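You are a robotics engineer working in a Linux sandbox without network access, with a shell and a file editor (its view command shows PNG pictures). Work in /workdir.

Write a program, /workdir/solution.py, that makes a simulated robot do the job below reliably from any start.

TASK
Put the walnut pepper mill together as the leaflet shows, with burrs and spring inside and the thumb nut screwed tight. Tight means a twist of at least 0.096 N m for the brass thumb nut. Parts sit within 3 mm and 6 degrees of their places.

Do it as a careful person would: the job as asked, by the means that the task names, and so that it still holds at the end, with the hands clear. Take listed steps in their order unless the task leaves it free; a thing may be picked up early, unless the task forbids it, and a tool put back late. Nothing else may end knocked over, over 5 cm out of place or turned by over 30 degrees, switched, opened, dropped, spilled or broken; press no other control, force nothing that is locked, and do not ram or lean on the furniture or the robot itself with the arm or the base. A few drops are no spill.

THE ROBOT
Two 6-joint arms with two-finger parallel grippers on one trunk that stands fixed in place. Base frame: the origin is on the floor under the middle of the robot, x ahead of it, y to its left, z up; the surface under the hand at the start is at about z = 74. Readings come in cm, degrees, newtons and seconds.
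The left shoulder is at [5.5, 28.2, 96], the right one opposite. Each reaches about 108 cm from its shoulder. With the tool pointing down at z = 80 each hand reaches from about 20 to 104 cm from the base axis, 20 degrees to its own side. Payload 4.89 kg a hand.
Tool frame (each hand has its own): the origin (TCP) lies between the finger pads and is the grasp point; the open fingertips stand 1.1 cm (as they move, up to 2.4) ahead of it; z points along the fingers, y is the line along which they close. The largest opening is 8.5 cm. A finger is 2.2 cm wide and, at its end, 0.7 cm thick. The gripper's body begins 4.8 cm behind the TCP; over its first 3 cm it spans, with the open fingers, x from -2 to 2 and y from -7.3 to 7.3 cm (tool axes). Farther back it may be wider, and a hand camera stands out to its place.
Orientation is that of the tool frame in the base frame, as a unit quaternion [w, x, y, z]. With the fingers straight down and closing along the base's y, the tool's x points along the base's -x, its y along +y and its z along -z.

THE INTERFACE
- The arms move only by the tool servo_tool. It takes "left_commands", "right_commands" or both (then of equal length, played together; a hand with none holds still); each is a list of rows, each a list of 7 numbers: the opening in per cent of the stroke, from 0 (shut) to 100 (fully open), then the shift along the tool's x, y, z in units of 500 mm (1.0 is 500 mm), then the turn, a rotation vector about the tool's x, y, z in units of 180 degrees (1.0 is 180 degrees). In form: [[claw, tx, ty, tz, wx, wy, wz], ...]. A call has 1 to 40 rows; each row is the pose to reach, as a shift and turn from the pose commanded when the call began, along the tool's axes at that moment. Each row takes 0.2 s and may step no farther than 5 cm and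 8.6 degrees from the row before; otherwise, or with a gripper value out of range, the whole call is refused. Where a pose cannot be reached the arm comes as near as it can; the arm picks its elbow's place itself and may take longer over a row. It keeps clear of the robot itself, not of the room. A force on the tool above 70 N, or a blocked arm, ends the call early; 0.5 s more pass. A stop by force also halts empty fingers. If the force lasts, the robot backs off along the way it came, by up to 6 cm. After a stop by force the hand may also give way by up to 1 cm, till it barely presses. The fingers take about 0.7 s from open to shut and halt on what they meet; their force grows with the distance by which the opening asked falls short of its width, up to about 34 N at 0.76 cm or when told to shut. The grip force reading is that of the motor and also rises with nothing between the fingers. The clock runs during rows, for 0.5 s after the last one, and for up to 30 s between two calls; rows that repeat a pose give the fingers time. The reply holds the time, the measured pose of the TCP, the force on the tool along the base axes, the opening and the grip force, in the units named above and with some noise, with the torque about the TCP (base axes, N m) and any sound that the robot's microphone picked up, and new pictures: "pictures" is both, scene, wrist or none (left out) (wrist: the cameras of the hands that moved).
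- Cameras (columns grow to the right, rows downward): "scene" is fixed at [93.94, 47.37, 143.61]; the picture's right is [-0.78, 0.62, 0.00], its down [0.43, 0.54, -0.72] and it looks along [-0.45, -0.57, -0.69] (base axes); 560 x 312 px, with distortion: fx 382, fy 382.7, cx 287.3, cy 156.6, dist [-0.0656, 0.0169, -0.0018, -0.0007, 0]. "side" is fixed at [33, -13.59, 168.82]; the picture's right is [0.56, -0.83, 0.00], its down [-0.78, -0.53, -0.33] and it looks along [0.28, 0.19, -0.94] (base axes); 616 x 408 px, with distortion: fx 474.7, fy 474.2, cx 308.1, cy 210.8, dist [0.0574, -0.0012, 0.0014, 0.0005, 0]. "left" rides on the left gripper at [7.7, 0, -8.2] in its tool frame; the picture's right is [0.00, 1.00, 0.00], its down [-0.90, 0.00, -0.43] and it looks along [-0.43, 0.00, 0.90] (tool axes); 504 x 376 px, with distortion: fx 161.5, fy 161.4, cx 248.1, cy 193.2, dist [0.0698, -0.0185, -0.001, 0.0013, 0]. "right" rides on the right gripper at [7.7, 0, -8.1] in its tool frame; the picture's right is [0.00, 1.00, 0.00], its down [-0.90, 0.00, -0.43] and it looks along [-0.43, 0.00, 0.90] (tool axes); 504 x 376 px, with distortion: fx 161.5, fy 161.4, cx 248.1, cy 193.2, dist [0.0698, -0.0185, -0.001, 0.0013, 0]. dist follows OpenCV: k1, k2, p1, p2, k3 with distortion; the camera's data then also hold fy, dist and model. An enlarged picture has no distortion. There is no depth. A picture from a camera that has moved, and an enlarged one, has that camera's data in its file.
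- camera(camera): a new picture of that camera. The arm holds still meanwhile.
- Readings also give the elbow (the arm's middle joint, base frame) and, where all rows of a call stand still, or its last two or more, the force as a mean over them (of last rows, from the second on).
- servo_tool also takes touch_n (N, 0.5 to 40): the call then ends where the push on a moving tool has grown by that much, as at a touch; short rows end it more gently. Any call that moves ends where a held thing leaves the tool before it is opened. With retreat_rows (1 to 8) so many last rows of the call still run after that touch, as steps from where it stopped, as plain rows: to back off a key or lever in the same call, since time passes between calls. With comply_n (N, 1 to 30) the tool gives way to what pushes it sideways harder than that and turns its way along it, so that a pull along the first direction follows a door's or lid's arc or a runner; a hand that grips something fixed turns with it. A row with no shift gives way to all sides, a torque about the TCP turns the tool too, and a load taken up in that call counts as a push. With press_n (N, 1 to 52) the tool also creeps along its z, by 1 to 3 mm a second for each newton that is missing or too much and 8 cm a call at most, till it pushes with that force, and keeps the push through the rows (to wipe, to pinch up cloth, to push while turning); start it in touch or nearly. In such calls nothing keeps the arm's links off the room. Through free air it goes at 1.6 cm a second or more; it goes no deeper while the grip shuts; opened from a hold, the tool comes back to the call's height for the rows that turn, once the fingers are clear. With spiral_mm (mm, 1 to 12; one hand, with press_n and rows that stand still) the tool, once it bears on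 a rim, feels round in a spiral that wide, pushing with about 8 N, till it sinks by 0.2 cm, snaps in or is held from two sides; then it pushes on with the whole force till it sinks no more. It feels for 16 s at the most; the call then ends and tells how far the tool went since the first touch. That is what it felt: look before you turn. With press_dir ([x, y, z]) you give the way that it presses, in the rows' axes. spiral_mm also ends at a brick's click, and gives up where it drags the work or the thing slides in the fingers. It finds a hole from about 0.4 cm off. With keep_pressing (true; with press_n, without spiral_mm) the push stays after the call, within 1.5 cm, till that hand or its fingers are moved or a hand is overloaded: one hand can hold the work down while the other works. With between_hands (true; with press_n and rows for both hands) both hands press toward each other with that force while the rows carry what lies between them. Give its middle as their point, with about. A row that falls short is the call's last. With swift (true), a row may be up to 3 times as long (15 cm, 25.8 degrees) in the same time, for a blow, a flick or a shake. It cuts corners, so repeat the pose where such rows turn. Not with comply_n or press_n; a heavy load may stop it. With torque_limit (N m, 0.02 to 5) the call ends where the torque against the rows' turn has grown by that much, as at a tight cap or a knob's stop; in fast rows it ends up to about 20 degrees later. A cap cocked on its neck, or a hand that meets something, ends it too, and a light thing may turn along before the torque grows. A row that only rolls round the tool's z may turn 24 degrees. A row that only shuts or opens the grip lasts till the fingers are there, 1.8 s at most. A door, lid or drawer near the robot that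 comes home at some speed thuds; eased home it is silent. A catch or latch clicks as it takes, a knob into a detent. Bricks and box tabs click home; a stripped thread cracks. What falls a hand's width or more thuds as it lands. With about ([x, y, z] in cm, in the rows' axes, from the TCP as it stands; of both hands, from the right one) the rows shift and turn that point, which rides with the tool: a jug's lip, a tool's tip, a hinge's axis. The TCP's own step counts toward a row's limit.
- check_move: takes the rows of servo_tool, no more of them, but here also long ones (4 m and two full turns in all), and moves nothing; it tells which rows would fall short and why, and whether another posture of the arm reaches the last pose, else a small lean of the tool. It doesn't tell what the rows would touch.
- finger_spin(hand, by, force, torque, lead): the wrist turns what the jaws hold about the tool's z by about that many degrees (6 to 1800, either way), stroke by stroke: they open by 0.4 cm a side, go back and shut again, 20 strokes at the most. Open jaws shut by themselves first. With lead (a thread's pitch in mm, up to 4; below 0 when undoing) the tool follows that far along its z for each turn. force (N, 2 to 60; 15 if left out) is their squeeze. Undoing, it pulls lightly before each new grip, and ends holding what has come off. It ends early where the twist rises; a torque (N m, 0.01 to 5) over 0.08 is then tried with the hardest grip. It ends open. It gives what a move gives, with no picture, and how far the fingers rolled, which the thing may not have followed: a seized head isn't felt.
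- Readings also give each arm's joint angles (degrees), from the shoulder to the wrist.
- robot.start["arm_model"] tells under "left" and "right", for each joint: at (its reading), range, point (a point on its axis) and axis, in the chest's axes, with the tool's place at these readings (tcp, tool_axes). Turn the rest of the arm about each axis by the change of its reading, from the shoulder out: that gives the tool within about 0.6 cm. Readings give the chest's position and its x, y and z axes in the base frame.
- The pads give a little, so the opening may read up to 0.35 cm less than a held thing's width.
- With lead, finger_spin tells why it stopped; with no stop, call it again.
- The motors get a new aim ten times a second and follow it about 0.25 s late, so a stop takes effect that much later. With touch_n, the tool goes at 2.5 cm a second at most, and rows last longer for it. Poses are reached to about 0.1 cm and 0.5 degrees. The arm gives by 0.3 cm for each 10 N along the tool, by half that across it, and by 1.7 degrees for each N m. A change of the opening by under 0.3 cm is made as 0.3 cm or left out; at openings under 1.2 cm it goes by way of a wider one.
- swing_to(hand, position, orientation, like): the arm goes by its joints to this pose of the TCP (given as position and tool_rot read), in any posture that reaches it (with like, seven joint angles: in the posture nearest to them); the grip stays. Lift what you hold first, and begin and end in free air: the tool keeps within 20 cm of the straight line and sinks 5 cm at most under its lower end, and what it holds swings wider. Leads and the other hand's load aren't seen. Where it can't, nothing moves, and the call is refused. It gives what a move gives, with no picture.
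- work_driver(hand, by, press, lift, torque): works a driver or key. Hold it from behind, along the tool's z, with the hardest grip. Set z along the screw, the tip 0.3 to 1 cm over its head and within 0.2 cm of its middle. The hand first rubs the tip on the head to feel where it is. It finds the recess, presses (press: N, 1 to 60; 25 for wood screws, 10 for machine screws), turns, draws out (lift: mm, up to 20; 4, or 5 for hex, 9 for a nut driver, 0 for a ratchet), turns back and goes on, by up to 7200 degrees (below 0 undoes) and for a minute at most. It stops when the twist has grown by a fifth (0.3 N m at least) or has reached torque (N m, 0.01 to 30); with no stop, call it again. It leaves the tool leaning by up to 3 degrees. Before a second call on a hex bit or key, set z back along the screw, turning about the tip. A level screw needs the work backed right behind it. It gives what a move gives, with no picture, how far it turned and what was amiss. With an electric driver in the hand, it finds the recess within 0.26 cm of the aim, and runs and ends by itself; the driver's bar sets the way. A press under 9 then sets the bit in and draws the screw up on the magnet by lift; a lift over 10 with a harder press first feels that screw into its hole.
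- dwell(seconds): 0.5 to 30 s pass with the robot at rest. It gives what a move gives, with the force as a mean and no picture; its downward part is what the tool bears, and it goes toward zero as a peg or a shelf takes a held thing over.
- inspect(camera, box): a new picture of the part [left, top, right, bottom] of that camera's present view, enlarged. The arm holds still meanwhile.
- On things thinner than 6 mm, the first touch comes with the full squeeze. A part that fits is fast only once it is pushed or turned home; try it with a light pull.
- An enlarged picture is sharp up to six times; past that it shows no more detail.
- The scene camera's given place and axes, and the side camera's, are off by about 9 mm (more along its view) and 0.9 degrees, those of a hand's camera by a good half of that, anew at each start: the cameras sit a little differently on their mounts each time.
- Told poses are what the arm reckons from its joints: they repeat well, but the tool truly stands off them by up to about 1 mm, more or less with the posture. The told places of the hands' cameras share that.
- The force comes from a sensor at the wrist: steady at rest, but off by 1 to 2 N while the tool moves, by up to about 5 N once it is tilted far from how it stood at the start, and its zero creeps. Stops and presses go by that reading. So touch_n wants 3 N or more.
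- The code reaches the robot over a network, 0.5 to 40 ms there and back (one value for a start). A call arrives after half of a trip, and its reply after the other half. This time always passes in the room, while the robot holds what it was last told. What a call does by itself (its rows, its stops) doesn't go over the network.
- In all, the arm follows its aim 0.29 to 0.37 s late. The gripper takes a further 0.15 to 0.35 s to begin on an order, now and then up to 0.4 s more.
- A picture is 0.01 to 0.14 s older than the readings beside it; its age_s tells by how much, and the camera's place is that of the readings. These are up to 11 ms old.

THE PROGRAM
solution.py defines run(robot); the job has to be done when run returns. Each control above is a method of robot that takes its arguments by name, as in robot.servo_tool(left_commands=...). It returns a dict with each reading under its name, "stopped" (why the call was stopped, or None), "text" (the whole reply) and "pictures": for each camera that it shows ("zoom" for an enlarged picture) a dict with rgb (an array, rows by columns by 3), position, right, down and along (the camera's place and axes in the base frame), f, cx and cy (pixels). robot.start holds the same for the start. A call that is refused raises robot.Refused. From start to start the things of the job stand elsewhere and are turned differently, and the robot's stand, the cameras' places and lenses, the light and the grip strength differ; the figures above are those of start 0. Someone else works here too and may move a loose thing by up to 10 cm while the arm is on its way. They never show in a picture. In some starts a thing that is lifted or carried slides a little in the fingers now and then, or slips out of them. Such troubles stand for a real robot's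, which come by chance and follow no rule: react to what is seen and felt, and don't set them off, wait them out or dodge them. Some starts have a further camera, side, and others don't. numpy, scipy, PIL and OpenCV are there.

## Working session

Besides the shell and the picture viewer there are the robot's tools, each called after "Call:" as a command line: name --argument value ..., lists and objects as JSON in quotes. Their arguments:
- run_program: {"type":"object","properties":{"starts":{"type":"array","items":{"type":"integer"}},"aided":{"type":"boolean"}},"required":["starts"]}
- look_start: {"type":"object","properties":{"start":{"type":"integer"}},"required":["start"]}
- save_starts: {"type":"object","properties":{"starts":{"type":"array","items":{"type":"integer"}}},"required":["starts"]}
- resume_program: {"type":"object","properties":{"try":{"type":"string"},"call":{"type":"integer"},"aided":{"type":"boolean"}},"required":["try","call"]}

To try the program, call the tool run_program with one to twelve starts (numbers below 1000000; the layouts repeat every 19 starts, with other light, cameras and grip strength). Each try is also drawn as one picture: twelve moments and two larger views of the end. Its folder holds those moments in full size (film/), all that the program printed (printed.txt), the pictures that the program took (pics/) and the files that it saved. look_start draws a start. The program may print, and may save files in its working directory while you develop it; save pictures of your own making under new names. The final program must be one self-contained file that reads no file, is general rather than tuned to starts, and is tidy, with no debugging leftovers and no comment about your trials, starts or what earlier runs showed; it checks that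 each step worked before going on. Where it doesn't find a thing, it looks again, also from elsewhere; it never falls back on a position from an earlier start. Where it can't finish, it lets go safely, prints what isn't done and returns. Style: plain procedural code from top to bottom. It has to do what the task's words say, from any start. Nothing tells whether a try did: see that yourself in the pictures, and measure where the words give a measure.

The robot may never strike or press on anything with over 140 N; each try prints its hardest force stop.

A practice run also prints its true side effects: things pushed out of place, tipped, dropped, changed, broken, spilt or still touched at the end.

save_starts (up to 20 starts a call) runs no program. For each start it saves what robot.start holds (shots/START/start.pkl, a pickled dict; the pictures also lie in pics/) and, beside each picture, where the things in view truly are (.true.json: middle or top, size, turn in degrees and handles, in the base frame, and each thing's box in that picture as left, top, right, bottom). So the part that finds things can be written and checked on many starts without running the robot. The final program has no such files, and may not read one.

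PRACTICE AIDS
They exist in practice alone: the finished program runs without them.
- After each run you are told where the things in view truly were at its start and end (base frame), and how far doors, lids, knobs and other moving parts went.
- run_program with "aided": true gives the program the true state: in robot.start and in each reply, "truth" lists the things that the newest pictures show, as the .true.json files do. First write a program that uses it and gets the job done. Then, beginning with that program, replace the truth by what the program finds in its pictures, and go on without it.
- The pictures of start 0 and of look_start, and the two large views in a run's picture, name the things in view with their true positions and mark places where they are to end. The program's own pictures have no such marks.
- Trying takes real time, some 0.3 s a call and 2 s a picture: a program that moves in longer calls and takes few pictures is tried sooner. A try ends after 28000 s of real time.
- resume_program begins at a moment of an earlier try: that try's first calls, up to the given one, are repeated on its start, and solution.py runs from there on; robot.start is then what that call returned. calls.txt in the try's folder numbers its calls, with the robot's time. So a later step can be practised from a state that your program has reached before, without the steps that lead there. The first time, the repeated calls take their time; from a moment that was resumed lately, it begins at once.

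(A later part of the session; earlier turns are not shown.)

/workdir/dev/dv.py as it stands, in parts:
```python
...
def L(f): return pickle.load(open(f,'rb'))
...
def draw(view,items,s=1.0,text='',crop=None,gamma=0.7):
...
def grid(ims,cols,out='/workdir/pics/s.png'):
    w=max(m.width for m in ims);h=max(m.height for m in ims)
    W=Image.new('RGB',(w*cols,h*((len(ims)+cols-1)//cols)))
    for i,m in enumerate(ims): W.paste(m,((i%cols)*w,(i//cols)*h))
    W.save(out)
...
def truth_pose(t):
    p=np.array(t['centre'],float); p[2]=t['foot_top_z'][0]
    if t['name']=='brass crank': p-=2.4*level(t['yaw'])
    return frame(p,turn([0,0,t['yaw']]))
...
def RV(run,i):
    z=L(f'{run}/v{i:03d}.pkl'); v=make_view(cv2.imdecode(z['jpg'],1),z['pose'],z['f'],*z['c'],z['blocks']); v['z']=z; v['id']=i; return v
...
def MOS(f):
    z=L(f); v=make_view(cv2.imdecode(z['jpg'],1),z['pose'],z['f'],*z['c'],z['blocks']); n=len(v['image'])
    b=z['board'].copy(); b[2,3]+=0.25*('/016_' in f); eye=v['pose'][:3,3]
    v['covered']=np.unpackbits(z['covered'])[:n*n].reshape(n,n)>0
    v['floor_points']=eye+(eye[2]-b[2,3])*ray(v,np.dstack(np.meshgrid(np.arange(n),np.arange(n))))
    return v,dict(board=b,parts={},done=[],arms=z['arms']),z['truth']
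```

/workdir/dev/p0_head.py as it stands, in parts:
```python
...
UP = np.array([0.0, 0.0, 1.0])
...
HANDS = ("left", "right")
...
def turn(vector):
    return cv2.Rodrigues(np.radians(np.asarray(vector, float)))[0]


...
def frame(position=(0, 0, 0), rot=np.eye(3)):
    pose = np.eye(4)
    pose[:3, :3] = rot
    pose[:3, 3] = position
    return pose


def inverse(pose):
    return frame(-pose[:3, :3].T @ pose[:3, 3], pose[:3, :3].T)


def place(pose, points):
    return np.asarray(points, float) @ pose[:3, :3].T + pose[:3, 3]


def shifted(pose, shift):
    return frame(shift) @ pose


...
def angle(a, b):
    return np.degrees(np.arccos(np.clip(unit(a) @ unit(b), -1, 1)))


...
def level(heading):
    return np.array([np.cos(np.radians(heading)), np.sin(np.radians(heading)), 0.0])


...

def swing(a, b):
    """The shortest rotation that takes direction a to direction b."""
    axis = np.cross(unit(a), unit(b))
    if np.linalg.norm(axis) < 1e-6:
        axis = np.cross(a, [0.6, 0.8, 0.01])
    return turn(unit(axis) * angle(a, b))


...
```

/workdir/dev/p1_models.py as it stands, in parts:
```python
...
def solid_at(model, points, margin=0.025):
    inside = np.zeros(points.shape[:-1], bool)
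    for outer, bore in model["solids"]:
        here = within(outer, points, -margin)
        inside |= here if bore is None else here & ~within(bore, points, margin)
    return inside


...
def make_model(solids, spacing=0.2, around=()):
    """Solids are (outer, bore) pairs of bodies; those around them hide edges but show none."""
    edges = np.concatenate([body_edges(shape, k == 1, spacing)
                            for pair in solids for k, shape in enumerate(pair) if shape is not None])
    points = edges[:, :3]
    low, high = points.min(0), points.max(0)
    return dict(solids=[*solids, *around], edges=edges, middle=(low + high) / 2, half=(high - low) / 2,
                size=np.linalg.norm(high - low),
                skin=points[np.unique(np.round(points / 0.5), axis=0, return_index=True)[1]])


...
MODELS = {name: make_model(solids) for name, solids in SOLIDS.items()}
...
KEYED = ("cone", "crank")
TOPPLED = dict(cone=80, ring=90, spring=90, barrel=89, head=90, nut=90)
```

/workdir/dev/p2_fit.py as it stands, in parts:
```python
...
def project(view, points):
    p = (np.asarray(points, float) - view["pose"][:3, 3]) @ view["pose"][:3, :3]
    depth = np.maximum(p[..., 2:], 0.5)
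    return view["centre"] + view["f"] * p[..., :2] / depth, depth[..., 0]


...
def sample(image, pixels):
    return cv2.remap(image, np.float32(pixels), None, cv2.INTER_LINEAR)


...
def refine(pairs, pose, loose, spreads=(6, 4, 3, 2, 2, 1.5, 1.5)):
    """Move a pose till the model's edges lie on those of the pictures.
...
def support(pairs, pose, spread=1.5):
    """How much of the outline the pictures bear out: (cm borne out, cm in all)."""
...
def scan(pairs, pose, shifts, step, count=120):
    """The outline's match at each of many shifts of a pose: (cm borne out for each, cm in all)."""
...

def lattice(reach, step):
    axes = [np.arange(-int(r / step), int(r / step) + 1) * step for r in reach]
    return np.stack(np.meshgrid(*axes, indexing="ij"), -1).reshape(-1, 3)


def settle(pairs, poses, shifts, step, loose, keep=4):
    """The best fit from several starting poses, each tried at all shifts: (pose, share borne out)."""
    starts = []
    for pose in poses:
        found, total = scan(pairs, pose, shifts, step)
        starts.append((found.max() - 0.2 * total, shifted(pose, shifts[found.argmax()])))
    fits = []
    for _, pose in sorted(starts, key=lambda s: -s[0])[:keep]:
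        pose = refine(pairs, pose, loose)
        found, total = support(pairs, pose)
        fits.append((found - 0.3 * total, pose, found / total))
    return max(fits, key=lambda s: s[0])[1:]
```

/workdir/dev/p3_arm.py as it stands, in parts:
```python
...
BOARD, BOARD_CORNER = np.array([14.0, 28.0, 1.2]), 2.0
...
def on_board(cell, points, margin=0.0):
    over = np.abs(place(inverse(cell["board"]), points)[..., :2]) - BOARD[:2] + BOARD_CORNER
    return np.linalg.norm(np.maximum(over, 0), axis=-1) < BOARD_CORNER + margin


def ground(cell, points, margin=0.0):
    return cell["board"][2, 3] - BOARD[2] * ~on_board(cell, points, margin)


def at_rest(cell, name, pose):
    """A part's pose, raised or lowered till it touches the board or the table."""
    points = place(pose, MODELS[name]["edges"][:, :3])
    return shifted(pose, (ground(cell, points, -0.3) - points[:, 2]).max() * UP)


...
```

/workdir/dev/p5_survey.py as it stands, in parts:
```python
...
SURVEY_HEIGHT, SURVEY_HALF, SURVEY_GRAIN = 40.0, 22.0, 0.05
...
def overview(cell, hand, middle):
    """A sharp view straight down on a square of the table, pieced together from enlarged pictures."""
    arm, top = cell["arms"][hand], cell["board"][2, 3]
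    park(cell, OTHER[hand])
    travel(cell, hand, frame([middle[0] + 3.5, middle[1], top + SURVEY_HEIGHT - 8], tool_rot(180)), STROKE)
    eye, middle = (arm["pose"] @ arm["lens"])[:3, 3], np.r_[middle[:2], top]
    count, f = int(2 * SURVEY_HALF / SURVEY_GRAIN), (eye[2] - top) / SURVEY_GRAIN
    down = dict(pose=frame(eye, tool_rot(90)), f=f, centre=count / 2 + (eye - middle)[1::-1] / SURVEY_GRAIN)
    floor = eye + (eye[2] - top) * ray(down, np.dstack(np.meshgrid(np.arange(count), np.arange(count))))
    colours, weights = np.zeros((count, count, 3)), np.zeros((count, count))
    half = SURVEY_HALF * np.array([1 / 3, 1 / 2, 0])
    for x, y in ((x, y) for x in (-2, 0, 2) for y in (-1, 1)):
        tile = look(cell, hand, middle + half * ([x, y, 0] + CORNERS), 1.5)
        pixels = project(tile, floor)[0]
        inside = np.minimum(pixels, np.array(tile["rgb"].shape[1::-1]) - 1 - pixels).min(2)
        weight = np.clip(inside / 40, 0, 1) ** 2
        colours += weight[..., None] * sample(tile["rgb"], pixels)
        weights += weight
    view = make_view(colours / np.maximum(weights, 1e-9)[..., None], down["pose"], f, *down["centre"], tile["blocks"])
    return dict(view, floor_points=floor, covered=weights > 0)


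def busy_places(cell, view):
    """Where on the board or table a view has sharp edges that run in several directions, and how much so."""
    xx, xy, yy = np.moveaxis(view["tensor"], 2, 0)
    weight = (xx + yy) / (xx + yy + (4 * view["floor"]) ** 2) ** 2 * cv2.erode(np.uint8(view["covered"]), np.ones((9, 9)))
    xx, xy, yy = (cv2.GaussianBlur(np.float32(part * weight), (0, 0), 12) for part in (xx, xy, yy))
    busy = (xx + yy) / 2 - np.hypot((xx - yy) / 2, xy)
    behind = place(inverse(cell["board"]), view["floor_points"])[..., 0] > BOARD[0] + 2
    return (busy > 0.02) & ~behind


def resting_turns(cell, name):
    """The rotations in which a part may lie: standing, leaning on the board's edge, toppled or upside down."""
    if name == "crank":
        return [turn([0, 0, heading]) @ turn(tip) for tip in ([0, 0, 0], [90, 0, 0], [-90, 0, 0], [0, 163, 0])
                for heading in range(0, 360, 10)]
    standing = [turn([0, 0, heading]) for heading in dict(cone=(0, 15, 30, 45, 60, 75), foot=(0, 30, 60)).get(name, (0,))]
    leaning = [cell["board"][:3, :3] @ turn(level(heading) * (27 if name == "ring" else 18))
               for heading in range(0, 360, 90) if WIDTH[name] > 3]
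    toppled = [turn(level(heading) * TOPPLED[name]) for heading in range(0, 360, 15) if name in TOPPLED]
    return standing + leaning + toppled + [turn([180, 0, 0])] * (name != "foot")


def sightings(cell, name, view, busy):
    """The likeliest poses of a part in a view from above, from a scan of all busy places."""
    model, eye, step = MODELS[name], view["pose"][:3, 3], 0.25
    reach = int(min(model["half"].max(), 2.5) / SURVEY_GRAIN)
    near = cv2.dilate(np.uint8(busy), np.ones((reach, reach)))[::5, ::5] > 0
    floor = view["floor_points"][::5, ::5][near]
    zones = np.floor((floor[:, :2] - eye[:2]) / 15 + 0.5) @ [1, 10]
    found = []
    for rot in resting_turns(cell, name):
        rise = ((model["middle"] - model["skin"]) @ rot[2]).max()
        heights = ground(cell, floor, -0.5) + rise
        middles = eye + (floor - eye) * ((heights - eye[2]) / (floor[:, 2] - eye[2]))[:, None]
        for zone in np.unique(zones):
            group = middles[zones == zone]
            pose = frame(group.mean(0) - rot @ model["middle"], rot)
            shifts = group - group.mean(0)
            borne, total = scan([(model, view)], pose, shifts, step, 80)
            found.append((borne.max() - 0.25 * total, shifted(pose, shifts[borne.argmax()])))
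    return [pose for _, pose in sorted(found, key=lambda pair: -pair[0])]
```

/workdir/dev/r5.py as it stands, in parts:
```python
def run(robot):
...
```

```bash
cd /workdir/dev; python - <<'E'
s=open('p1_models.py').read()
s=s.replace('''    return dict(solids=[*solids, *around], edges=edges, middle=(low + high) / 2, half=(high - low) / 2,
                size=np.linalg.norm(high - low),
                skin=points[np.unique(np.round(points / 0.5), axis=0, return_index=True)[1]])
''','''    return dict(solids=[*solids, *around], edges=edges, middle=(low + high) / 2, half=(high - low) / 2,
                size=np.linalg.norm(high - low),
                skin=points[np.unique(np.round(points / 0.5), axis=0, return_index=True)[1]])
''')
open('p1_models.py','w').write(s)
s=open('p5_survey.py').read()
s=s.replace('''    return [pose for _, pose in sorted(found, key=lambda pair: -pair[0])]
''','''    chosen = []
    for _, pose in sorted(found, key=lambda pair: -pair[0]):
        gaps = [np.linalg.norm(place(pose, model["middle"]) - place(other, model["middle"])) for other in chosen]
        if len(chosen) < 14 and sum(gap < 2.5 for gap in gaps) < 4:
            chosen.append(pose)
    return chosen


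def filling(model, step=0.2):
    points = model["middle"] + lattice(model["half"], step)
    return points[solid_at(model, points, 0)]


def colour_share(cell, name, view, pixels):
    """How many of these pixels have the part's colour, taking the board as grey."""
    board = view["image"][::4, ::4][(on_board(cell, view["floor_points"], -1) & view["covered"])[::4, ::4]]
    grey = np.percentile(board, 40, axis=0) if len(board) > 300 else np.full(3, 170.0)
    hue, tint, light = cv2.cvtColor(np.float32(sample(view["image"], pixels[None]) / grey), cv2.COLOR_RGB2HSV)[0].T
    walnut = (hue > 6) & (hue < 27) & (tint > 0.2) | (light < 0.3)
    brass = (hue > 29) & (hue < 66) & (tint > 0.3)
    glare, plain = (light > 1.1) & (tint < 0.4), tint < 0.3
    if name == "foot" and "barrel" in cell["done"]:
        name = "barrel"
    return dict(foot=plain, cone=plain & (light > 0.7), ring=plain & (light < 0.75) | (light < 0.35), spring=plain,
                barrel=walnut, disc=brass | glare, head=walnut, crank=brass | glare | walnut,
                nut=brass & (tint > 0.5))[name].mean()


def by_edge(cell, name, pose):
    """Whether a part reaches over the board's edge, where it may lean."""
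    over = on_board(cell, place(pose, MODELS[name]["skin"]), 0.4), on_board(cell, place(pose, MODELS[name]["skin"]), -0.4)
    return over[0].any() and not over[1].all()


def looseness(cell, name, pose):
    """How far a resting part's pose may be off along and about x, y and z."""
    standing = angle(pose[:3, 2], UP) < 5 and not by_edge(cell, name, pose)
    return [0.3, 0.3, 0.015, 0.3, 0.3, 4] if standing else [0.3, 0.3, 0.1, 4, 4, 4]


def guesses(cell, view, names):
    """(worth, name, pose, view) for each fit of a part that a view from above bears out."""
    busy, found = busy_places(cell, view), []
    for name in names:
        pairs, core = [(MODELS[name], view)], filling(MODELS[name])
        for pose in sightings(cell, name, view, busy):
            pose = refine(pairs, pose, looseness(cell, name, pose), (5, 3, 2, 1.5))
            borne, total = support(pairs, pose)
            colour = min(colour_share(cell, name, view, project(view, place(pose, core))[0]) / 0.55, 1)
            propped = 8 < angle(pose[:3, 2], UP) < 60 and not by_edge(cell, name, pose)
            worth = (borne * (0.4 + 0.6 * colour) - 0.25 * total) * (0.6 if propped else 1)
            if worth > 1:
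                found.append((worth, name, pose, view))
    return found


def shadow(view, name, pose):
    """The coarse cells of a view that a part covers."""
    pixels = project(view, place(pose, filling(MODELS[name], 0.15)))[0]
    return set(map(tuple, np.int32(pixels * SURVEY_GRAIN / 0.4)))


def sort_out(found):
    """One pose for each part, the best borne out first, such that no two claim the same place."""
    parts = {}
    for _, name, pose, view in sorted(found, key=lambda guess: -guess[0]):
        if name not in parts:
            covered = shadow(view, name, pose)
            if all(len(covered & shadow(view, *other)) < 0.45 * len(covered) for other in parts.items()):
                parts[name] = pose
    return parts
''')
open('p5_survey.py','w').write(s)
E
cat > t16.py <<'E'
from dv import *
from multiprocessing import Pool
cv2.setNumThreads(1)
def one(run):
    t0=time.time(); F=[]; VS=[]
    for h in HANDS:
        v,cell,T=MOS(f'{run}/mos_{h}.pkl'); F+=guesses(cell,v,MODELS); VS.append(v)
    P=sort_out(F); s=run[-8:]+' %.0fs'%(time.time()-t0)
    for n in MODELS:
        c=np.array(T[n]['centre']); M=MODELS[n]
        err=lambda p: np.linalg.norm(place(p,M['middle'])-c)
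        false=max([w for w,m,p,v in F if m==n and err(p)>2.5]+[0])
        if n not in P: s+=f'\n   {n} MISSING'; continue
        w,v=[(w,v) for w,m,p,v in F if p is P[n]][0]; tilt=angle(P[n][:3,2],UP); tt=T[n]['tilt']
        bad=err(P[n])>.4 or abs(tilt-tt)>6
        s+=(f'\n   {n} err {err(P[n]):.2f} tilt {tilt:.0f}/{tt} ' if bad else f' {n[:2]}')+f' {w:.0f}/{false:.0f}'+('\n    ' if bad else '')
    return s
if __name__=='__main__':
    with Pool(2) as p:
        for s in p.imap(one,[r for a in sys.argv[1:] for r in sorted(glob.glob(f'../runs/{a}*'))]): print(s,flush=True)
E
export OMP_NUM_THREADS=1 OPENBLAS_NUM_THREADS=1; python t16.py 016
```

```text
_start20 32s
   foot err 1.25 tilt 0/0  39/5
    
   cone MISSING ri 19/2
   spring err 0.11 tilt 179/0  4/2
     ba 28/3 di 18/9 he 16/6 cr 16/14
   nut err 0.19 tilt 178/0  10/3
    
_start21 29s fo 45/0
   cone err 0.37 tilt 80/0  2/2
     ri 19/1
   spring err 0.15 tilt 177/0  4/2
     ba 36/4 di 18/9 he 18/5 cr 19/14
   nut err 1.25 tilt 1/0  7/4
    
_start22 33s fo 43/0 co 6/2 ri 19/6 sp 3/2
   barrel err 26.40 tilt 90/0  2/2
     di 25/0 he 15/0 cr 16/10
   nut err 0.14 tilt 89/0  2/4
    
_start23 27s
   foot err 2.31 tilt 16/0  9/9
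    
   cone err 0.70 tilt 179/0  1/0
     ri 21/8 sp 5/3 ba 33/11 di 16/0 he 16/1
   crank err 0.85 tilt 3/23  9/8
     nu 10/7
_start24 33s fo 47/11 co 3/2 ri 21/0 sp 3/1
   barrel err 1.01 tilt 0/0  23/14
     di 16/11 he 18/7
   crank err 23.59 tilt 84/15  15/15
    
   nut err 0.12 tilt 172/166  10/5
    
_start29 32s
   foot err 1.03 tilt 1/0  35/6
     co 4/2 ri 19/6
   spring err 0.11 tilt 176/0  4/1
    
   barrel err 0.96 tilt 0/0  25/2
     di 21/2 he 16/6
   crank err 3.24 tilt 82/24  11/11
     nu 11/0
_start30 33s fo 43/10
   cone err 38.01 tilt 83/110  2/2
     ri 18/0
   spring err 1.46 tilt 180/0  4/3
     ba 33/6 di 18/10 he 20/6 cr 18/13
   nut err 0.27 tilt 178/0  11/5
    
_start31 30s
   foot err 2.52 tilt 18/0  9/9
    
   cone err 0.34 tilt 81/0  3/1
     ri 12/7
   spring err 0.28 tilt 179/0  6/5
     ba 32/5 di 16/0
   head err 1.13 tilt 3/0  13/4
     cr 16/10
   nut err 1.21 tilt 1/0  9/4
    
_start35 31s
   foot err 2.81 tilt 19/0  9/9
    
   cone err 0.19 tilt 82/90  6/2
     ri 18/6
   spring err 0.10 tilt 179/0  4/3
     ba 34/5 di 23/0 he 17/8 cr 17/12 nu 11/5
_start37 28s fo 45/10 co 5/2 ri 20/0
   spring err 1.51 tilt 2/0  5/1
     ba 12/5 di 20/11 he 19/6 cr 15/10
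   nut err 0.25 tilt 178/0  11/7
    
```

```bash
cd /workdir/dev; cat > t17.py <<'E'
from dv import *
ims=[]
for run in sorted(glob.glob('../runs/016*')):
    VS=[MOS(f'{run}/mos_{h}.pkl') for h in HANDS]; T=VS[0][2]; T.update(VS[1][2])
    for n in sys.argv[1:]:
        c=np.array(T[n]['centre']); v=min((x[0] for x in VS),key=lambda v:abs(v['pose'][1,3]-c[1]))
        p=truth_pose(T[n]); pr=[(MODELS[n],v)]; txt=''
        if T[n]['tilt']<3:
            p=refine(pr,p,[.3,.3,.02,.3,.3,4]); txt='%.0f/%.0f'%support(pr,p)
        ims.append(draw(dict(v,image=v['rgb']),[],s=150,crop=(c,max(1.9,MODELS[n]['half'][0]*1.4)),text=run[-2:]+' '+txt,gamma=1))
k=len(sys.argv)-1
grid([m for j in range(k) for m in ims[j::k]],10)
E
python t17.py cone nut spring crank foot ring
```

```text
(no output)
```

View /workdir/pics/s.png

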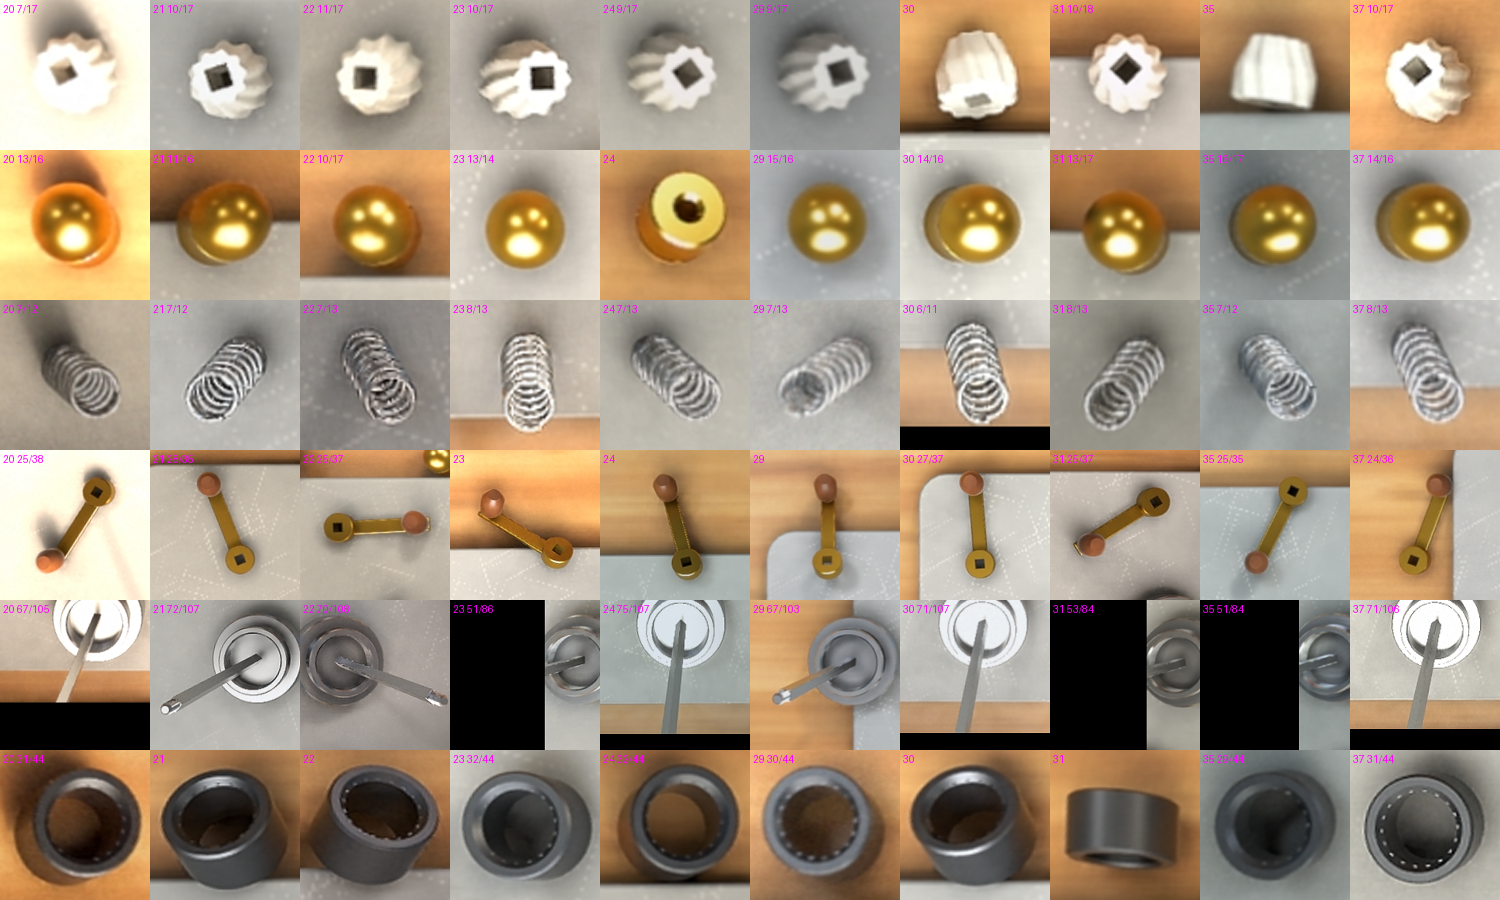

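```bash
cd /workdir/dev; python - <<'E'
s=open('p5_survey.py').read()
a=s.index('def busy_places')
s=s[:a]+'''def busy_places(cell, view):
    """Where on the board or table a view has sharp edges that run in several directions."""
    xx, xy, yy = np.moveaxis(view["tensor"], 2, 0)
    weight = (xx + yy) / (xx + yy + (4 * view["floor"]) ** 2) ** 2
    xx, xy, yy = (cv2.GaussianBlur(np.float32(part * weight), (0, 0), 12) for part in (xx, xy, yy))
    behind = place(inverse(cell["board"]), view["floor_points"])[..., 0] > BOARD[0] + 2
    return ((xx + yy) / 2 - np.hypot((xx - yy) / 2, xy) > 0.02) & ~behind


def ways_to_lie(cell, name, spot, step):
    """Lists of rotations for a part that stands, lies toppled, is upside down or leans on the board's edge."""
    headings = np.arange(0, 360, step)
    if name == "crank":
        ways = [[turn([0, 0, heading]) @ turn(tip) for heading in headings]
                for tip in ([0, 0, 0], [90, 0, 0], [-90, 0, 0], [0, 163, 0])]
    else:
        spun = [turn([0, 0, heading]) for heading in headings if heading < dict(cone=180, foot=90).get(name, 1)]
        toppled = [turn(level(heading) * TOPPLED[name]) for heading in headings if name in TOPPLED]
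        ways = [spun, toppled, [rot @ turn([180, 0, 0]) for rot in spun if name not in ("foot", "spring")]]
    for outward in (cell["board"][:3, :3] @ level(heading) for heading in range(0, 360, 90)):
        if spot is not None and MODELS[name]["half"][0] > 1.5 and on_board(cell, spot - 3 * outward) \\
                and not on_board(cell, spot + 1.5 * outward):
            ways.append([turn(np.cross(UP, outward) * (27 if name == "ring" else 18)) @ rot for rot in ways[0]])
    return [way for way in ways if way]


def slid_to(eye, points, heights):
    """Points moved along their lines of sight to these heights."""
    return eye + (points - eye) * ((heights - eye[2]) / (points[..., 2] - eye[2]))[..., None]


def colour_match(name, view, pose):
    """From 0 to 1: how well the picture has a part's colours at a pose, taking the board as grey."""
    core = MODELS[name]["core"]
    colours = sample(view["image"], project(view, place(pose, core))[0][None]) / view["grey"]
    hue, tint, light = cv2.cvtColor(np.float32(colours), cv2.COLOR_RGB2HSV)[0].T
    walnut = (hue > 6) & (hue < 27) & (tint > 0.2) | (light < 0.3)
    brass, glare = (hue > 29) & (hue < 66) & (tint > 0.45), (light > 1.1) & (tint < 0.5)
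    plain, knob = tint < 0.3, (core[:, 0] > 4) & (core[:, 2] > 0.7)
    if name == "crank":
        return min((brass | glare)[~knob].mean() / 0.55, walnut[knob].mean() / 0.55, 1)
    right = dict(foot=plain | walnut, cone=plain & (light > 0.7), ring=plain & (light < 0.75) | (light < 0.35),
                 spring=plain, barrel=walnut, disc=brass | glare, head=walnut, nut=brass)[name]
    return min(right.mean() / 0.55, 1)


def likely_places(cell, name, view, busy):
    """Where a part's middle may be, from a scan of all busy places of a view from above."""
    model, eye, step = MODELS[name], view["pose"][:3, 3], 0.2
    reach = int(min(model["half"].max(), 2.5) / SURVEY_GRAIN)
    floor = view["floor_points"][::4, ::4][cv2.dilate(np.uint8(busy), np.ones((reach, reach)))[::4, ::4] > 0]
    zones = np.floor((floor[:, :2] - eye[:2]) / 15 + 0.5) @ [1, 10]
    found = []
    for rot in sum(ways_to_lie(cell, name, None, 15 if name in ("crank", "barrel") else 30), []):
        rise = ((model["middle"] - model["skin"]) @ rot[2]).max()
        middles = slid_to(eye, floor, cell["board"][2, 3] + rise)
        middles = slid_to(eye, middles, ground(cell, middles, 0.5) + rise)
        for zone in np.unique(zones):
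            group = middles[zones == zone]
            pose = frame(group.mean(0) - rot @ model["middle"], rot)
            borne, total = scan([(model, view)], pose, group - group.mean(0), step, 60)
            for _ in range(2):
                best = borne.argmax()
                colour = colour_match(name, view, shifted(pose, group[best] - group.mean(0)))
                found.append((borne[best] * (0.3 + 0.7 * colour) - 0.15 * total, group[best]))
                borne[np.abs(group - group[best]).max(1) < 2] = 0
    places = []
    for worth, middle in sorted(found, key=lambda pair: -pair[0]):
        if worth > 0 and len(places) < 4 and all(np.linalg.norm(middle - other) > 2.5 for other in places):
            places.append(middle)
    return places


def looseness(cell, name, pose):
    """How far a resting part's pose may be off along and about x, y and z."""
    skin = place(pose, MODELS[name]["skin"])
    by_edge = on_board(cell, skin, 0.3).any() and not on_board(cell, place(pose, MODELS[name]["middle"]), -0.5)
    standing = angle(pose[:3, 2], UP) < 5 and not by_edge
    return [0.3, 0.3, 0.015, 0.3, 0.3, 4] if standing else [0.3, 0.3, 0.08, 4, 4, 4]


def hole_is_missing(name, views, pose):
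    """Whether a view that should look into the nut's thread shows no dark hole there."""
    for view in views:
        if name == "nut" and angle(-pose[:3, 2], view["pose"][:3, 3] - pose[:3, 3]) < 45:
            hole, face = (sample(view["image"], project(view, place(pose, [r * level(a) for a in range(0, 360, 20)]))[0][None])
                          for r in (0.2, 0.7))
            if np.percentile(hole.sum(2), 30) > 0.6 * np.median(face.sum(2)):
                return True
    return False


def fit_resting(cell, name, views, middle, reach):
    """Try every way in which a part may lie about a point; gives the pose that the views bear out best."""
    model, eye = MODELS[name], views[-1]["pose"][:3, 3]
    pairs, fits = [(model, view) for view in views], []
    for way in ways_to_lie(cell, name, middle, 9):
        spot = middle
        for _ in range(2):
            pose = at_rest(cell, name, frame(spot - way[0] @ model["middle"], way[0]))
            spot = slid_to(eye, spot, place(pose, model["middle"])[2])
        poses = [frame(spot - rot @ model["middle"], rot) for rot in way]
        pose = settle(pairs, poses, lattice([reach, reach, 0], 0.1), 0.1, looseness(cell, name, poses[0]), 3)[0]
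        borne, total = support(pairs, pose)
        fits.append(((borne - 0.4 * total) / total ** 0.5 - hole_is_missing(name, views, pose), pose))
    return max(fits, key=lambda fit: fit[0])[1]


def guesses(cell, view, names):
    """(worth, name, pose, view) for each fit of a part that a view from above bears out."""
    busy, found = busy_places(cell, view), []
    for name in names:
        for middle in likely_places(cell, name, view, busy):
            pose = fit_resting(cell, name, [view], middle, max(0.7, 0.2 * MODELS[name]["size"]))
            borne, total = support([(MODELS[name], view)], pose)
            found.append((borne * (0.3 + 0.7 * colour_match(name, view, pose)) - 0.25 * total, name, pose, view))
    return [guess for guess in found if guess[0] > 1]


def covered_by(view, name, pose):
    """The coarse cells of a view that a part covers."""
    return set(map(tuple, np.int32(project(view, place(pose, MODELS[name]["core"]))[0] * SURVEY_GRAIN / 0.5)))


def sort_out(found):
    """One pose for each part, the best borne out first, such that no two claim the same place."""
    parts = {}
    for _, name, pose, view in sorted(found, key=lambda guess: -guess[0]):
        if name not in parts:
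            covered = covered_by(view, name, pose)
            if all(len(covered & covered_by(view, *other)) < 0.45 * len(covered) for other in parts.items()):
                parts[name] = pose
    return parts
'''
s=s.replace('''    return dict(view, floor_points=floor, covered=weights > 0)
''','''    return tidy_overview(cell, dict(view, floor_points=floor), weights > 0)


def tidy_overview(cell, view, covered):
    """Note the board's grey, and drop the edges that the board's rim and the view's own border make."""
    floor = view["floor_points"]
    board = view["image"][on_board(cell, floor, -1) & covered]
    rim = on_board(cell, floor, 0.25) & ~on_board(cell, floor, -0.25)
    keep = cv2.erode(np.uint8(covered), np.ones((9, 9))) * np.where(rim, 0.01, 1)
    return dict(view, tensor=np.float32(view["tensor"] * keep[..., None]),
                grey=np.percentile(board, 40, axis=0) if len(board) > 5000 else np.full(3, 170.0))
''')
open('p5_survey.py','w').write(s)
s=open('p1_models.py').read()
s=s.replace('''    return dict(solids=[*solids, *around], edges=edges, middle=(low + high) / 2, half=(high - low) / 2,
                size=np.linalg.norm(high - low),
                skin=points[np.unique(np.round(points / 0.5), axis=0, return_index=True)[1]])
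''','''    model = dict(solids=[*solids, *around], edges=edges, middle=(low + high) / 2, half=(high - low) / 2,
                 size=np.linalg.norm(high - low),
                 skin=points[np.unique(np.round(points / 0.5), axis=0, return_index=True)[1]])
    filling = model["middle"] + lattice(model["half"], max(0.15, model["size"] / 40))
    return dict(model, core=filling[solid_at(model, filling, 0)])
''')
open('p1_models.py','w').write(s)
s=open('p2_fit.py').read()
a=s.index('def lattice'); b=s.index('def settle'); lat=s[a:b]; open('p2_fit.py','w').write(s[:a]+s[b:])
s=open('p0_head.py').read(); s=s.replace('def swing(',lat+'def swing('); open('p0_head.py','w').write(s)
s=open('dv.py').read()
s=s.replace("    return v,dict(board=b,parts={},done=[],arms=z['arms']),z['truth']","    cell=dict(board=b,parts={},done=[],arms=z['arms'])\n    return tidy_overview(cell,v,v['covered']),cell,z['truth']")
open('dv.py','w').write(s)
s=open('t16.py').read()
s=s.replace("""        s+=(f'\\n   {n} err {err(P[n]):.2f} tilt {tilt:.0f}/{tt} ' if bad else f' {n[:2]}')+f' {w:.0f}/{false:.0f}'+('\\n    ' if bad else '')""","""        s+=(f' [{n} err {err(P[n]):.2f} tilt {tilt:.0f}/{tt}]' if bad else f' {n[:2]}')+f' {w:.0f}/{false:.0f}'""").replace("f'\\n   {n} MISSING'","f' [{n} MISSING]'")
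open('t16.py','w').write(s)
E
export OMP_NUM_THREADS=1 OPENBLAS_NUM_THREADS=1; python -c "
from dv import *
print({n:(len(m['core']),len(m['edges'])) for n,m in MODELS.items()})"; python t16.py 016
```

```text
{'foot': (547, 2580), 'cone': (1028, 1200), 'ring': (2300, 1584), 'spring': (300, 1344), 'barrel': (3328, 6048), 'disc': (1900, 1632), 'head': (6432, 2064), 'crank': (1016, 1364), 'nut': (1441, 1824)}
_start20 37s fo 40/5 co 3/3 ri 19/4 sp 4/4 ba 27/2 di 18/8 he 14/6 cr 16/0 nu 9/3
_start21 35s fo 45/7 co 6/4 ri 19/2 sp 4/3 ba 36/12 di 18/4 he 18/4 cr 19/0 nu 7/5
_start22 34s fo 43/2 co 6/2 ri 19/5 sp 4/2 [barrel err 23.33 tilt 179/0] 3/3 di 25/0 he 13/2 cr 16/0 nu 7/2
_start23 36s fo 31/10 co 6/2 ri 21/8 sp 4/3 ba 31/14 di 16/0 he 16/2 cr 12/0 nu 10/5
_start24 39s fo 48/5 co 4/2 ri 21/0 sp 3/3 ba 34/15 di 17/9 he 18/7 cr 14/1 [nut err 0.10 tilt 172/166] 11/5
_start29 37s fo 39/6 co 5/2 ri 19/3 sp 4/1 ba 31/4 di 17/0 he 15/7 cr 14/3 nu 11/6
_start30 41s fo 44/4 [cone err 0.31 tilt 81/110] 4/3 ri 17/2 sp 4/3 ba 32/6 di 19/9 he 20/6 cr 17/4 nu 10/6
_start31 38s fo 32/5 co 6/2 ri 12/8 sp 5/4 ba 32/5 di 16/0 he 17/3 cr 16/4 nu 8/4
_start35 38s fo 32/8 [cone err 0.19 tilt 82/90] 5/3 ri 18/8 sp 4/3 ba 32/5 di 23/0 he 14/6 cr 16/8 nu 11/3
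_start37 34s fo 44/3 co 6/2 ri 21/0 sp 4/3 ba 13/5 di 20/9 he 19/6 cr 14/2 nu 10/7
```

```bash
cd /workdir/dev; python - <<'E'
s=open('p1_models.py').read()
s=s.replace('TOPPLED = dict(cone=80, ring=90, spring=90, barrel=89, head=90, nut=90)','TOPPLED = dict(cone=(92, 109), ring=(90,), spring=(90,), barrel=(91,), head=(90,), nut=(90,))')
open('p1_models.py','w').write(s)
s=open('p5_survey.py').read()
s=s.replace('''        toppled = [turn(level(heading) * TOPPLED[name]) for heading in headings if name in TOPPLED]''','''        toppled = [turn(level(heading) * tilt) for heading in headings for tilt in TOPPLED.get(name, ())]''')
open('p5_survey.py','w').write(s)
s=open('t16.py').read()
s=s.replace("and err(p)>2.5]","and err(p)>2.5 and free(n,p,v)]").replace("    for n in MODELS:\n","    free=lambda n,p,v: all(len(covered_by(v,n,p)&covered_by(v,m,q))<.45*len(covered_by(v,n,p)) for m,q in P.items() if m!=n)\n    for n in MODELS:\n")
open('t16.py','w').write(s)
E
cat > t18.py <<'E'
from dv import *
v,cell,T=MOS('../runs/016_start22/mos_left.pkl'); busy=busy_places(cell,v); n='barrel'
print(likely_places(cell,n,v,busy),T[n]['centre'])
p=truth_pose(T[n]); print(support([(MODELS[n],v)],p),colour_match(n,v,p))
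m=draw(v,[(MODELS[n],p)],s=.6); grid([m,Image.fromarray(np.uint8(busy*255)).resize(m.size).convert('RGB')],2)
E
python t18.py;  export OMP_NUM_THREADS=1 OPENBLAS_NUM_THREADS=1; python t16.py 016
```

```text
[array([74.004, -6.715, 79.628]), array([78.493, -9.764, 77.952]), array([77.008, -7.171, 77.964]), array([ 75.714, -10.682,  77.964])] [73.6, 13.9, 79.6]
(np.float64(45.07058374449375), np.float64(62.93623481880861)) 1
_start20 36s fo 40/0 co 3/2 ri 19/4 sp 4/2 ba 27/0 di 18/0 he 14/0 cr 16/0 nu 9/3
_start21 34s fo 45/0 co 6/2 ri 19/1 sp 4/3 ba 36/0 di 18/0 he 18/0 cr 19/0 nu 7/0
_start22 34s fo 43/0 co 6/3 ri 19/0 sp 4/1 [barrel err 21.39 tilt 93/0] 3/3 di 25/0 he 13/0 cr 16/0 nu 7/0
_start23 37s fo 31/0 co 6/1 ri 21/2 sp 4/0 ba 31/4 di 16/0 he 16/1 cr 12/0 nu 10/0
_start24 40s fo 48/0 co 4/3 ri 21/0 sp 3/3 ba 34/0 di 17/0 he 18/0 cr 14/0 [nut err 0.10 tilt 172/166] 11/2
_start29 39s fo 39/0 co 5/0 ri 19/3 sp 4/0 ba 31/0 di 17/0 he 15/0 cr 14/3 nu 11/0
_start30 39s fo 44/0 co 6/4 ri 17/0 sp 4/3 ba 32/4 di 19/0 he 20/0 cr 17/4 nu 10/5
_start31 38s fo 32/0 co 6/0 ri 12/0 sp 5/1 ba 32/5 di 16/0 he 17/3 cr 16/4 nu 8/1
_start35 40s fo 32/2 co 6/2 ri 18/0 sp 4/3 ba 31/3 di 23/0 he 14/0 cr 16/8 nu 11/0
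_start37 37s fo 44/3 co 6/4 ri 21/0 sp 4/0 ba 14/0 di 20/0 he 19/4 cr 14/0 nu 10/2
```

View /workdir/pics/s.png

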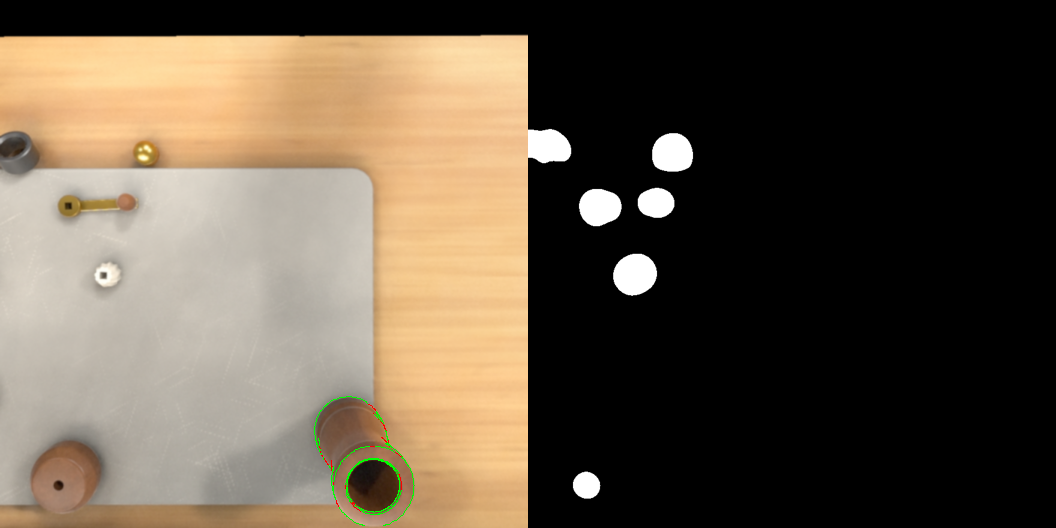

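```bash
cd /workdir/dev; python - <<'E'
s=open('p5_survey.py').read()
a=s.index('def busy_places'); b=s.index('def ways_to_lie')
s=s[:a]+'''def busyness(cell, view, radius):
    """How much a view from above has, within a radius of each place, of sharp edges in several directions."""
    xx, xy, yy = np.moveaxis(view["tensor"], 2, 0)
    weight = (xx + yy) / (xx + yy + (4 * view["floor"]) ** 2) ** 2
    xx, xy, yy = (cv2.GaussianBlur(np.float32(part * weight), (0, 0), radius / SURVEY_GRAIN) for part in (xx, xy, yy))
    before_leaflet = place(inverse(cell["board"]), view["floor_points"])[..., 0] < BOARD[0] + 2
    return np.float32(((xx + yy) / 2 - np.hypot((xx - yy) / 2, xy)) * radius * before_leaflet)


'''+s[b:]
s=s.replace('''    busy, found = busy_places(cell, view), []
    for name in names:
        for middle in likely_places(cell, name, view, busy):
''','''    found = []
    for name in names:
        busy = busyness(cell, view, 0.6 if MODELS[name]["half"][1] < 2 else 1.6)
        for middle in likely_places(cell, name, view, busy > 0.01):
''')
open('p5_survey.py','w').write(s)
E
cat > t19.py <<'E'
from dv import *
for f in sorted(glob.glob('../runs/016_*/mos_*.pkl')):
    v,cell,T=MOS(f); s=''
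    B={r:busyness(cell,v,r) for r in (.6,1.6)}
    for n in MODELS:
        c=np.array(T[n]['centre']); u=project(v,c)[0]
        if (np.abs(u-440)<400).all():
            b=B[0.6 if MODELS[n]['half'][1]<2 else 1.6]; k=15 if n in('cone','spring','nut') else 40; x,y=np.int32(u)
            s+=' %s %.0f'%(n[:2],1000*(b[y,x] if k==15 else b[y-k:y+k,x-k:x+k].max()))
    busy=B[.6]
    for w,n,p,_ in guesses(cell,v,['cone','spring']):
        m=place(p,MODELS[n]['middle'])
        if min(np.linalg.norm((m-T[k]['centre'])[:2])-MODELS[k]['size']/2 for k in MODELS)>0:
            x,y=np.clip(np.int32(project(v,m)[0]),0,879); s+=' | false %s %.1f b%.0f %s'%(n[:2],w,1000*busy[y,x],np.int32(place(inverse(cell['board']),m)[:2]))
    print(f[-19:-4],s)
E
python t19.py
```

```text
tart20/mos_left  co 84 ba 135 cr 98 nu 158
art20/mos_right  ri 36 sp 47 di 78 he 39 | false sp 2.4 b9 [  4 -26]
tart21/mos_left  fo 241 co 143 ri 64 sp 110 ba 101
art21/mos_right  di 92 he 86 cr 66 nu 63
tart22/mos_left  co 124 ba 60 he 39 cr 76 nu 106
art22/mos_right  fo 85 ri 64 sp 85 di 48 | false co 2.5 b10 [ -1 -26]
tart23/mos_left  ri 48 ba 77 di 102
art23/mos_right  co 94 sp 95 he 81 cr 67 nu 127
tart24/mos_left  fo 172 ba 91 cr 50
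art24/mos_right  co 114 ri 55 sp 118 di 95 he 110 nu 98 | false sp 1.1 b5 [-8 -1]
tart29/mos_left  ri 45 sp 70 ba 73
art29/mos_right  fo 141 co 113 sp 76 di 89 he 62 cr 78 nu 144 | false co 2.2 b7 [  5 -26]
tart30/mos_left  fo 165 ri 75 ba 93 di 111
art30/mos_right  co 87 he 120 cr 84 nu 129 | false sp 2.1 b102 [ 16 -12]
tart31/mos_left  ri 78 sp 109 ba 90 nu 79
art31/mos_right  co 80 di 95 he 64 cr 72 | false sp 1.4 b4 [ 10 -26]
tart35/mos_left  co 62 ri 28 ba 81 di 70
art35/mos_right  sp 92 di 100 he 65 cr 54 nu 113
tart37/mos_left  fo 156 co 121 ri 61 ba 45 di 104
art37/mos_right  sp 77 he 99 cr 67 nu 112
```

```bash
cd /workdir/dev; cat > t20.py <<'E'
from dv import *
def unwrap(v,pose):
    a=np.arange(360); prof=[(1.6,1.8),(1.28,1.8),(1.09,1.62),(1.09,1.0)]
    rz=np.concatenate([np.linspace(p,q,n,endpoint=False) for p,q,n in zip(prof,prof[1:],(16,14,30))])
    P=np.array([[[r*np.cos(np.radians(t)),r*np.sin(np.radians(t)),z] for t in a] for r,z in rz])
    return sample(np.float32(v['rgb']),project(v,place(pose,P))[0])
ims=[]
for run in ('013','008','011'):
  run=glob.glob(f'../runs/{run}*')[0]
  for nm,vs,pose,q in L(run+'/fits.pkl'):
    if nm=='ring' and pose[2,3]>70:
        v=RV(run,vs[-1][0]); u=unwrap(v,pose); g=u.sum(2)
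        F=np.abs(np.fft.rfft(g-g.mean(1,keepdims=True),axis=1))[:,10:40]/g.mean(1,keepdims=True)/180; r,k=np.unravel_index(F.argmax(),F.shape); print(vs[-1][0],r,k+10,F.max())
        ims.append(Image.fromarray(np.uint8(255*(u/255)**.6)).resize((720,120)))
for f in sorted(glob.glob('../runs/016_*/mos_*.pkl'))[:12]:
    v,cell,T=MOS(f); c=np.array(T['ring']['centre'])
    if (np.abs(project(v,c)[0]-440)<400).all():
        pose=fit_resting(cell,'ring',[v],c,.5); u=unwrap(v,pose); g=u.sum(2)
        F=np.abs(np.fft.rfft(g-g.mean(1,keepdims=True),axis=1))[:,10:40]/g.mean(1,keepdims=True)/180; r,k=np.unravel_index(F.argmax(),F.shape); print(f[-18:],r,k+10,F.max(),angle(pose[:3,2],UP))
        ims.append(Image.fromarray(np.uint8(255*(np.clip(u,0,255)/255)**.6)).resize((720,120)))
grid(ims,2)
E
python t20.py
```

```text
12 28 18 0.46118164
13 28 18 0.5499027
12 28 18 0.4725861
13 28 18 0.52504295
12 28 18 0.46858233
13 28 18 0.5075765
rt20/mos_right.pkl 32 17 0.102074854 0.03219614634647669
art21/mos_left.pkl 30 17 0.107605234 26.914325240297867
rt22/mos_right.pkl 28 18 0.32311183 29.91542470784176
art23/mos_left.pkl 34 17 0.1217666 0.030067918276690465
rt24/mos_right.pkl 35 17 0.09744227 0.5627843476054281
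art29/mos_left.pkl 28 18 0.19830263 0.023692322858602854
```

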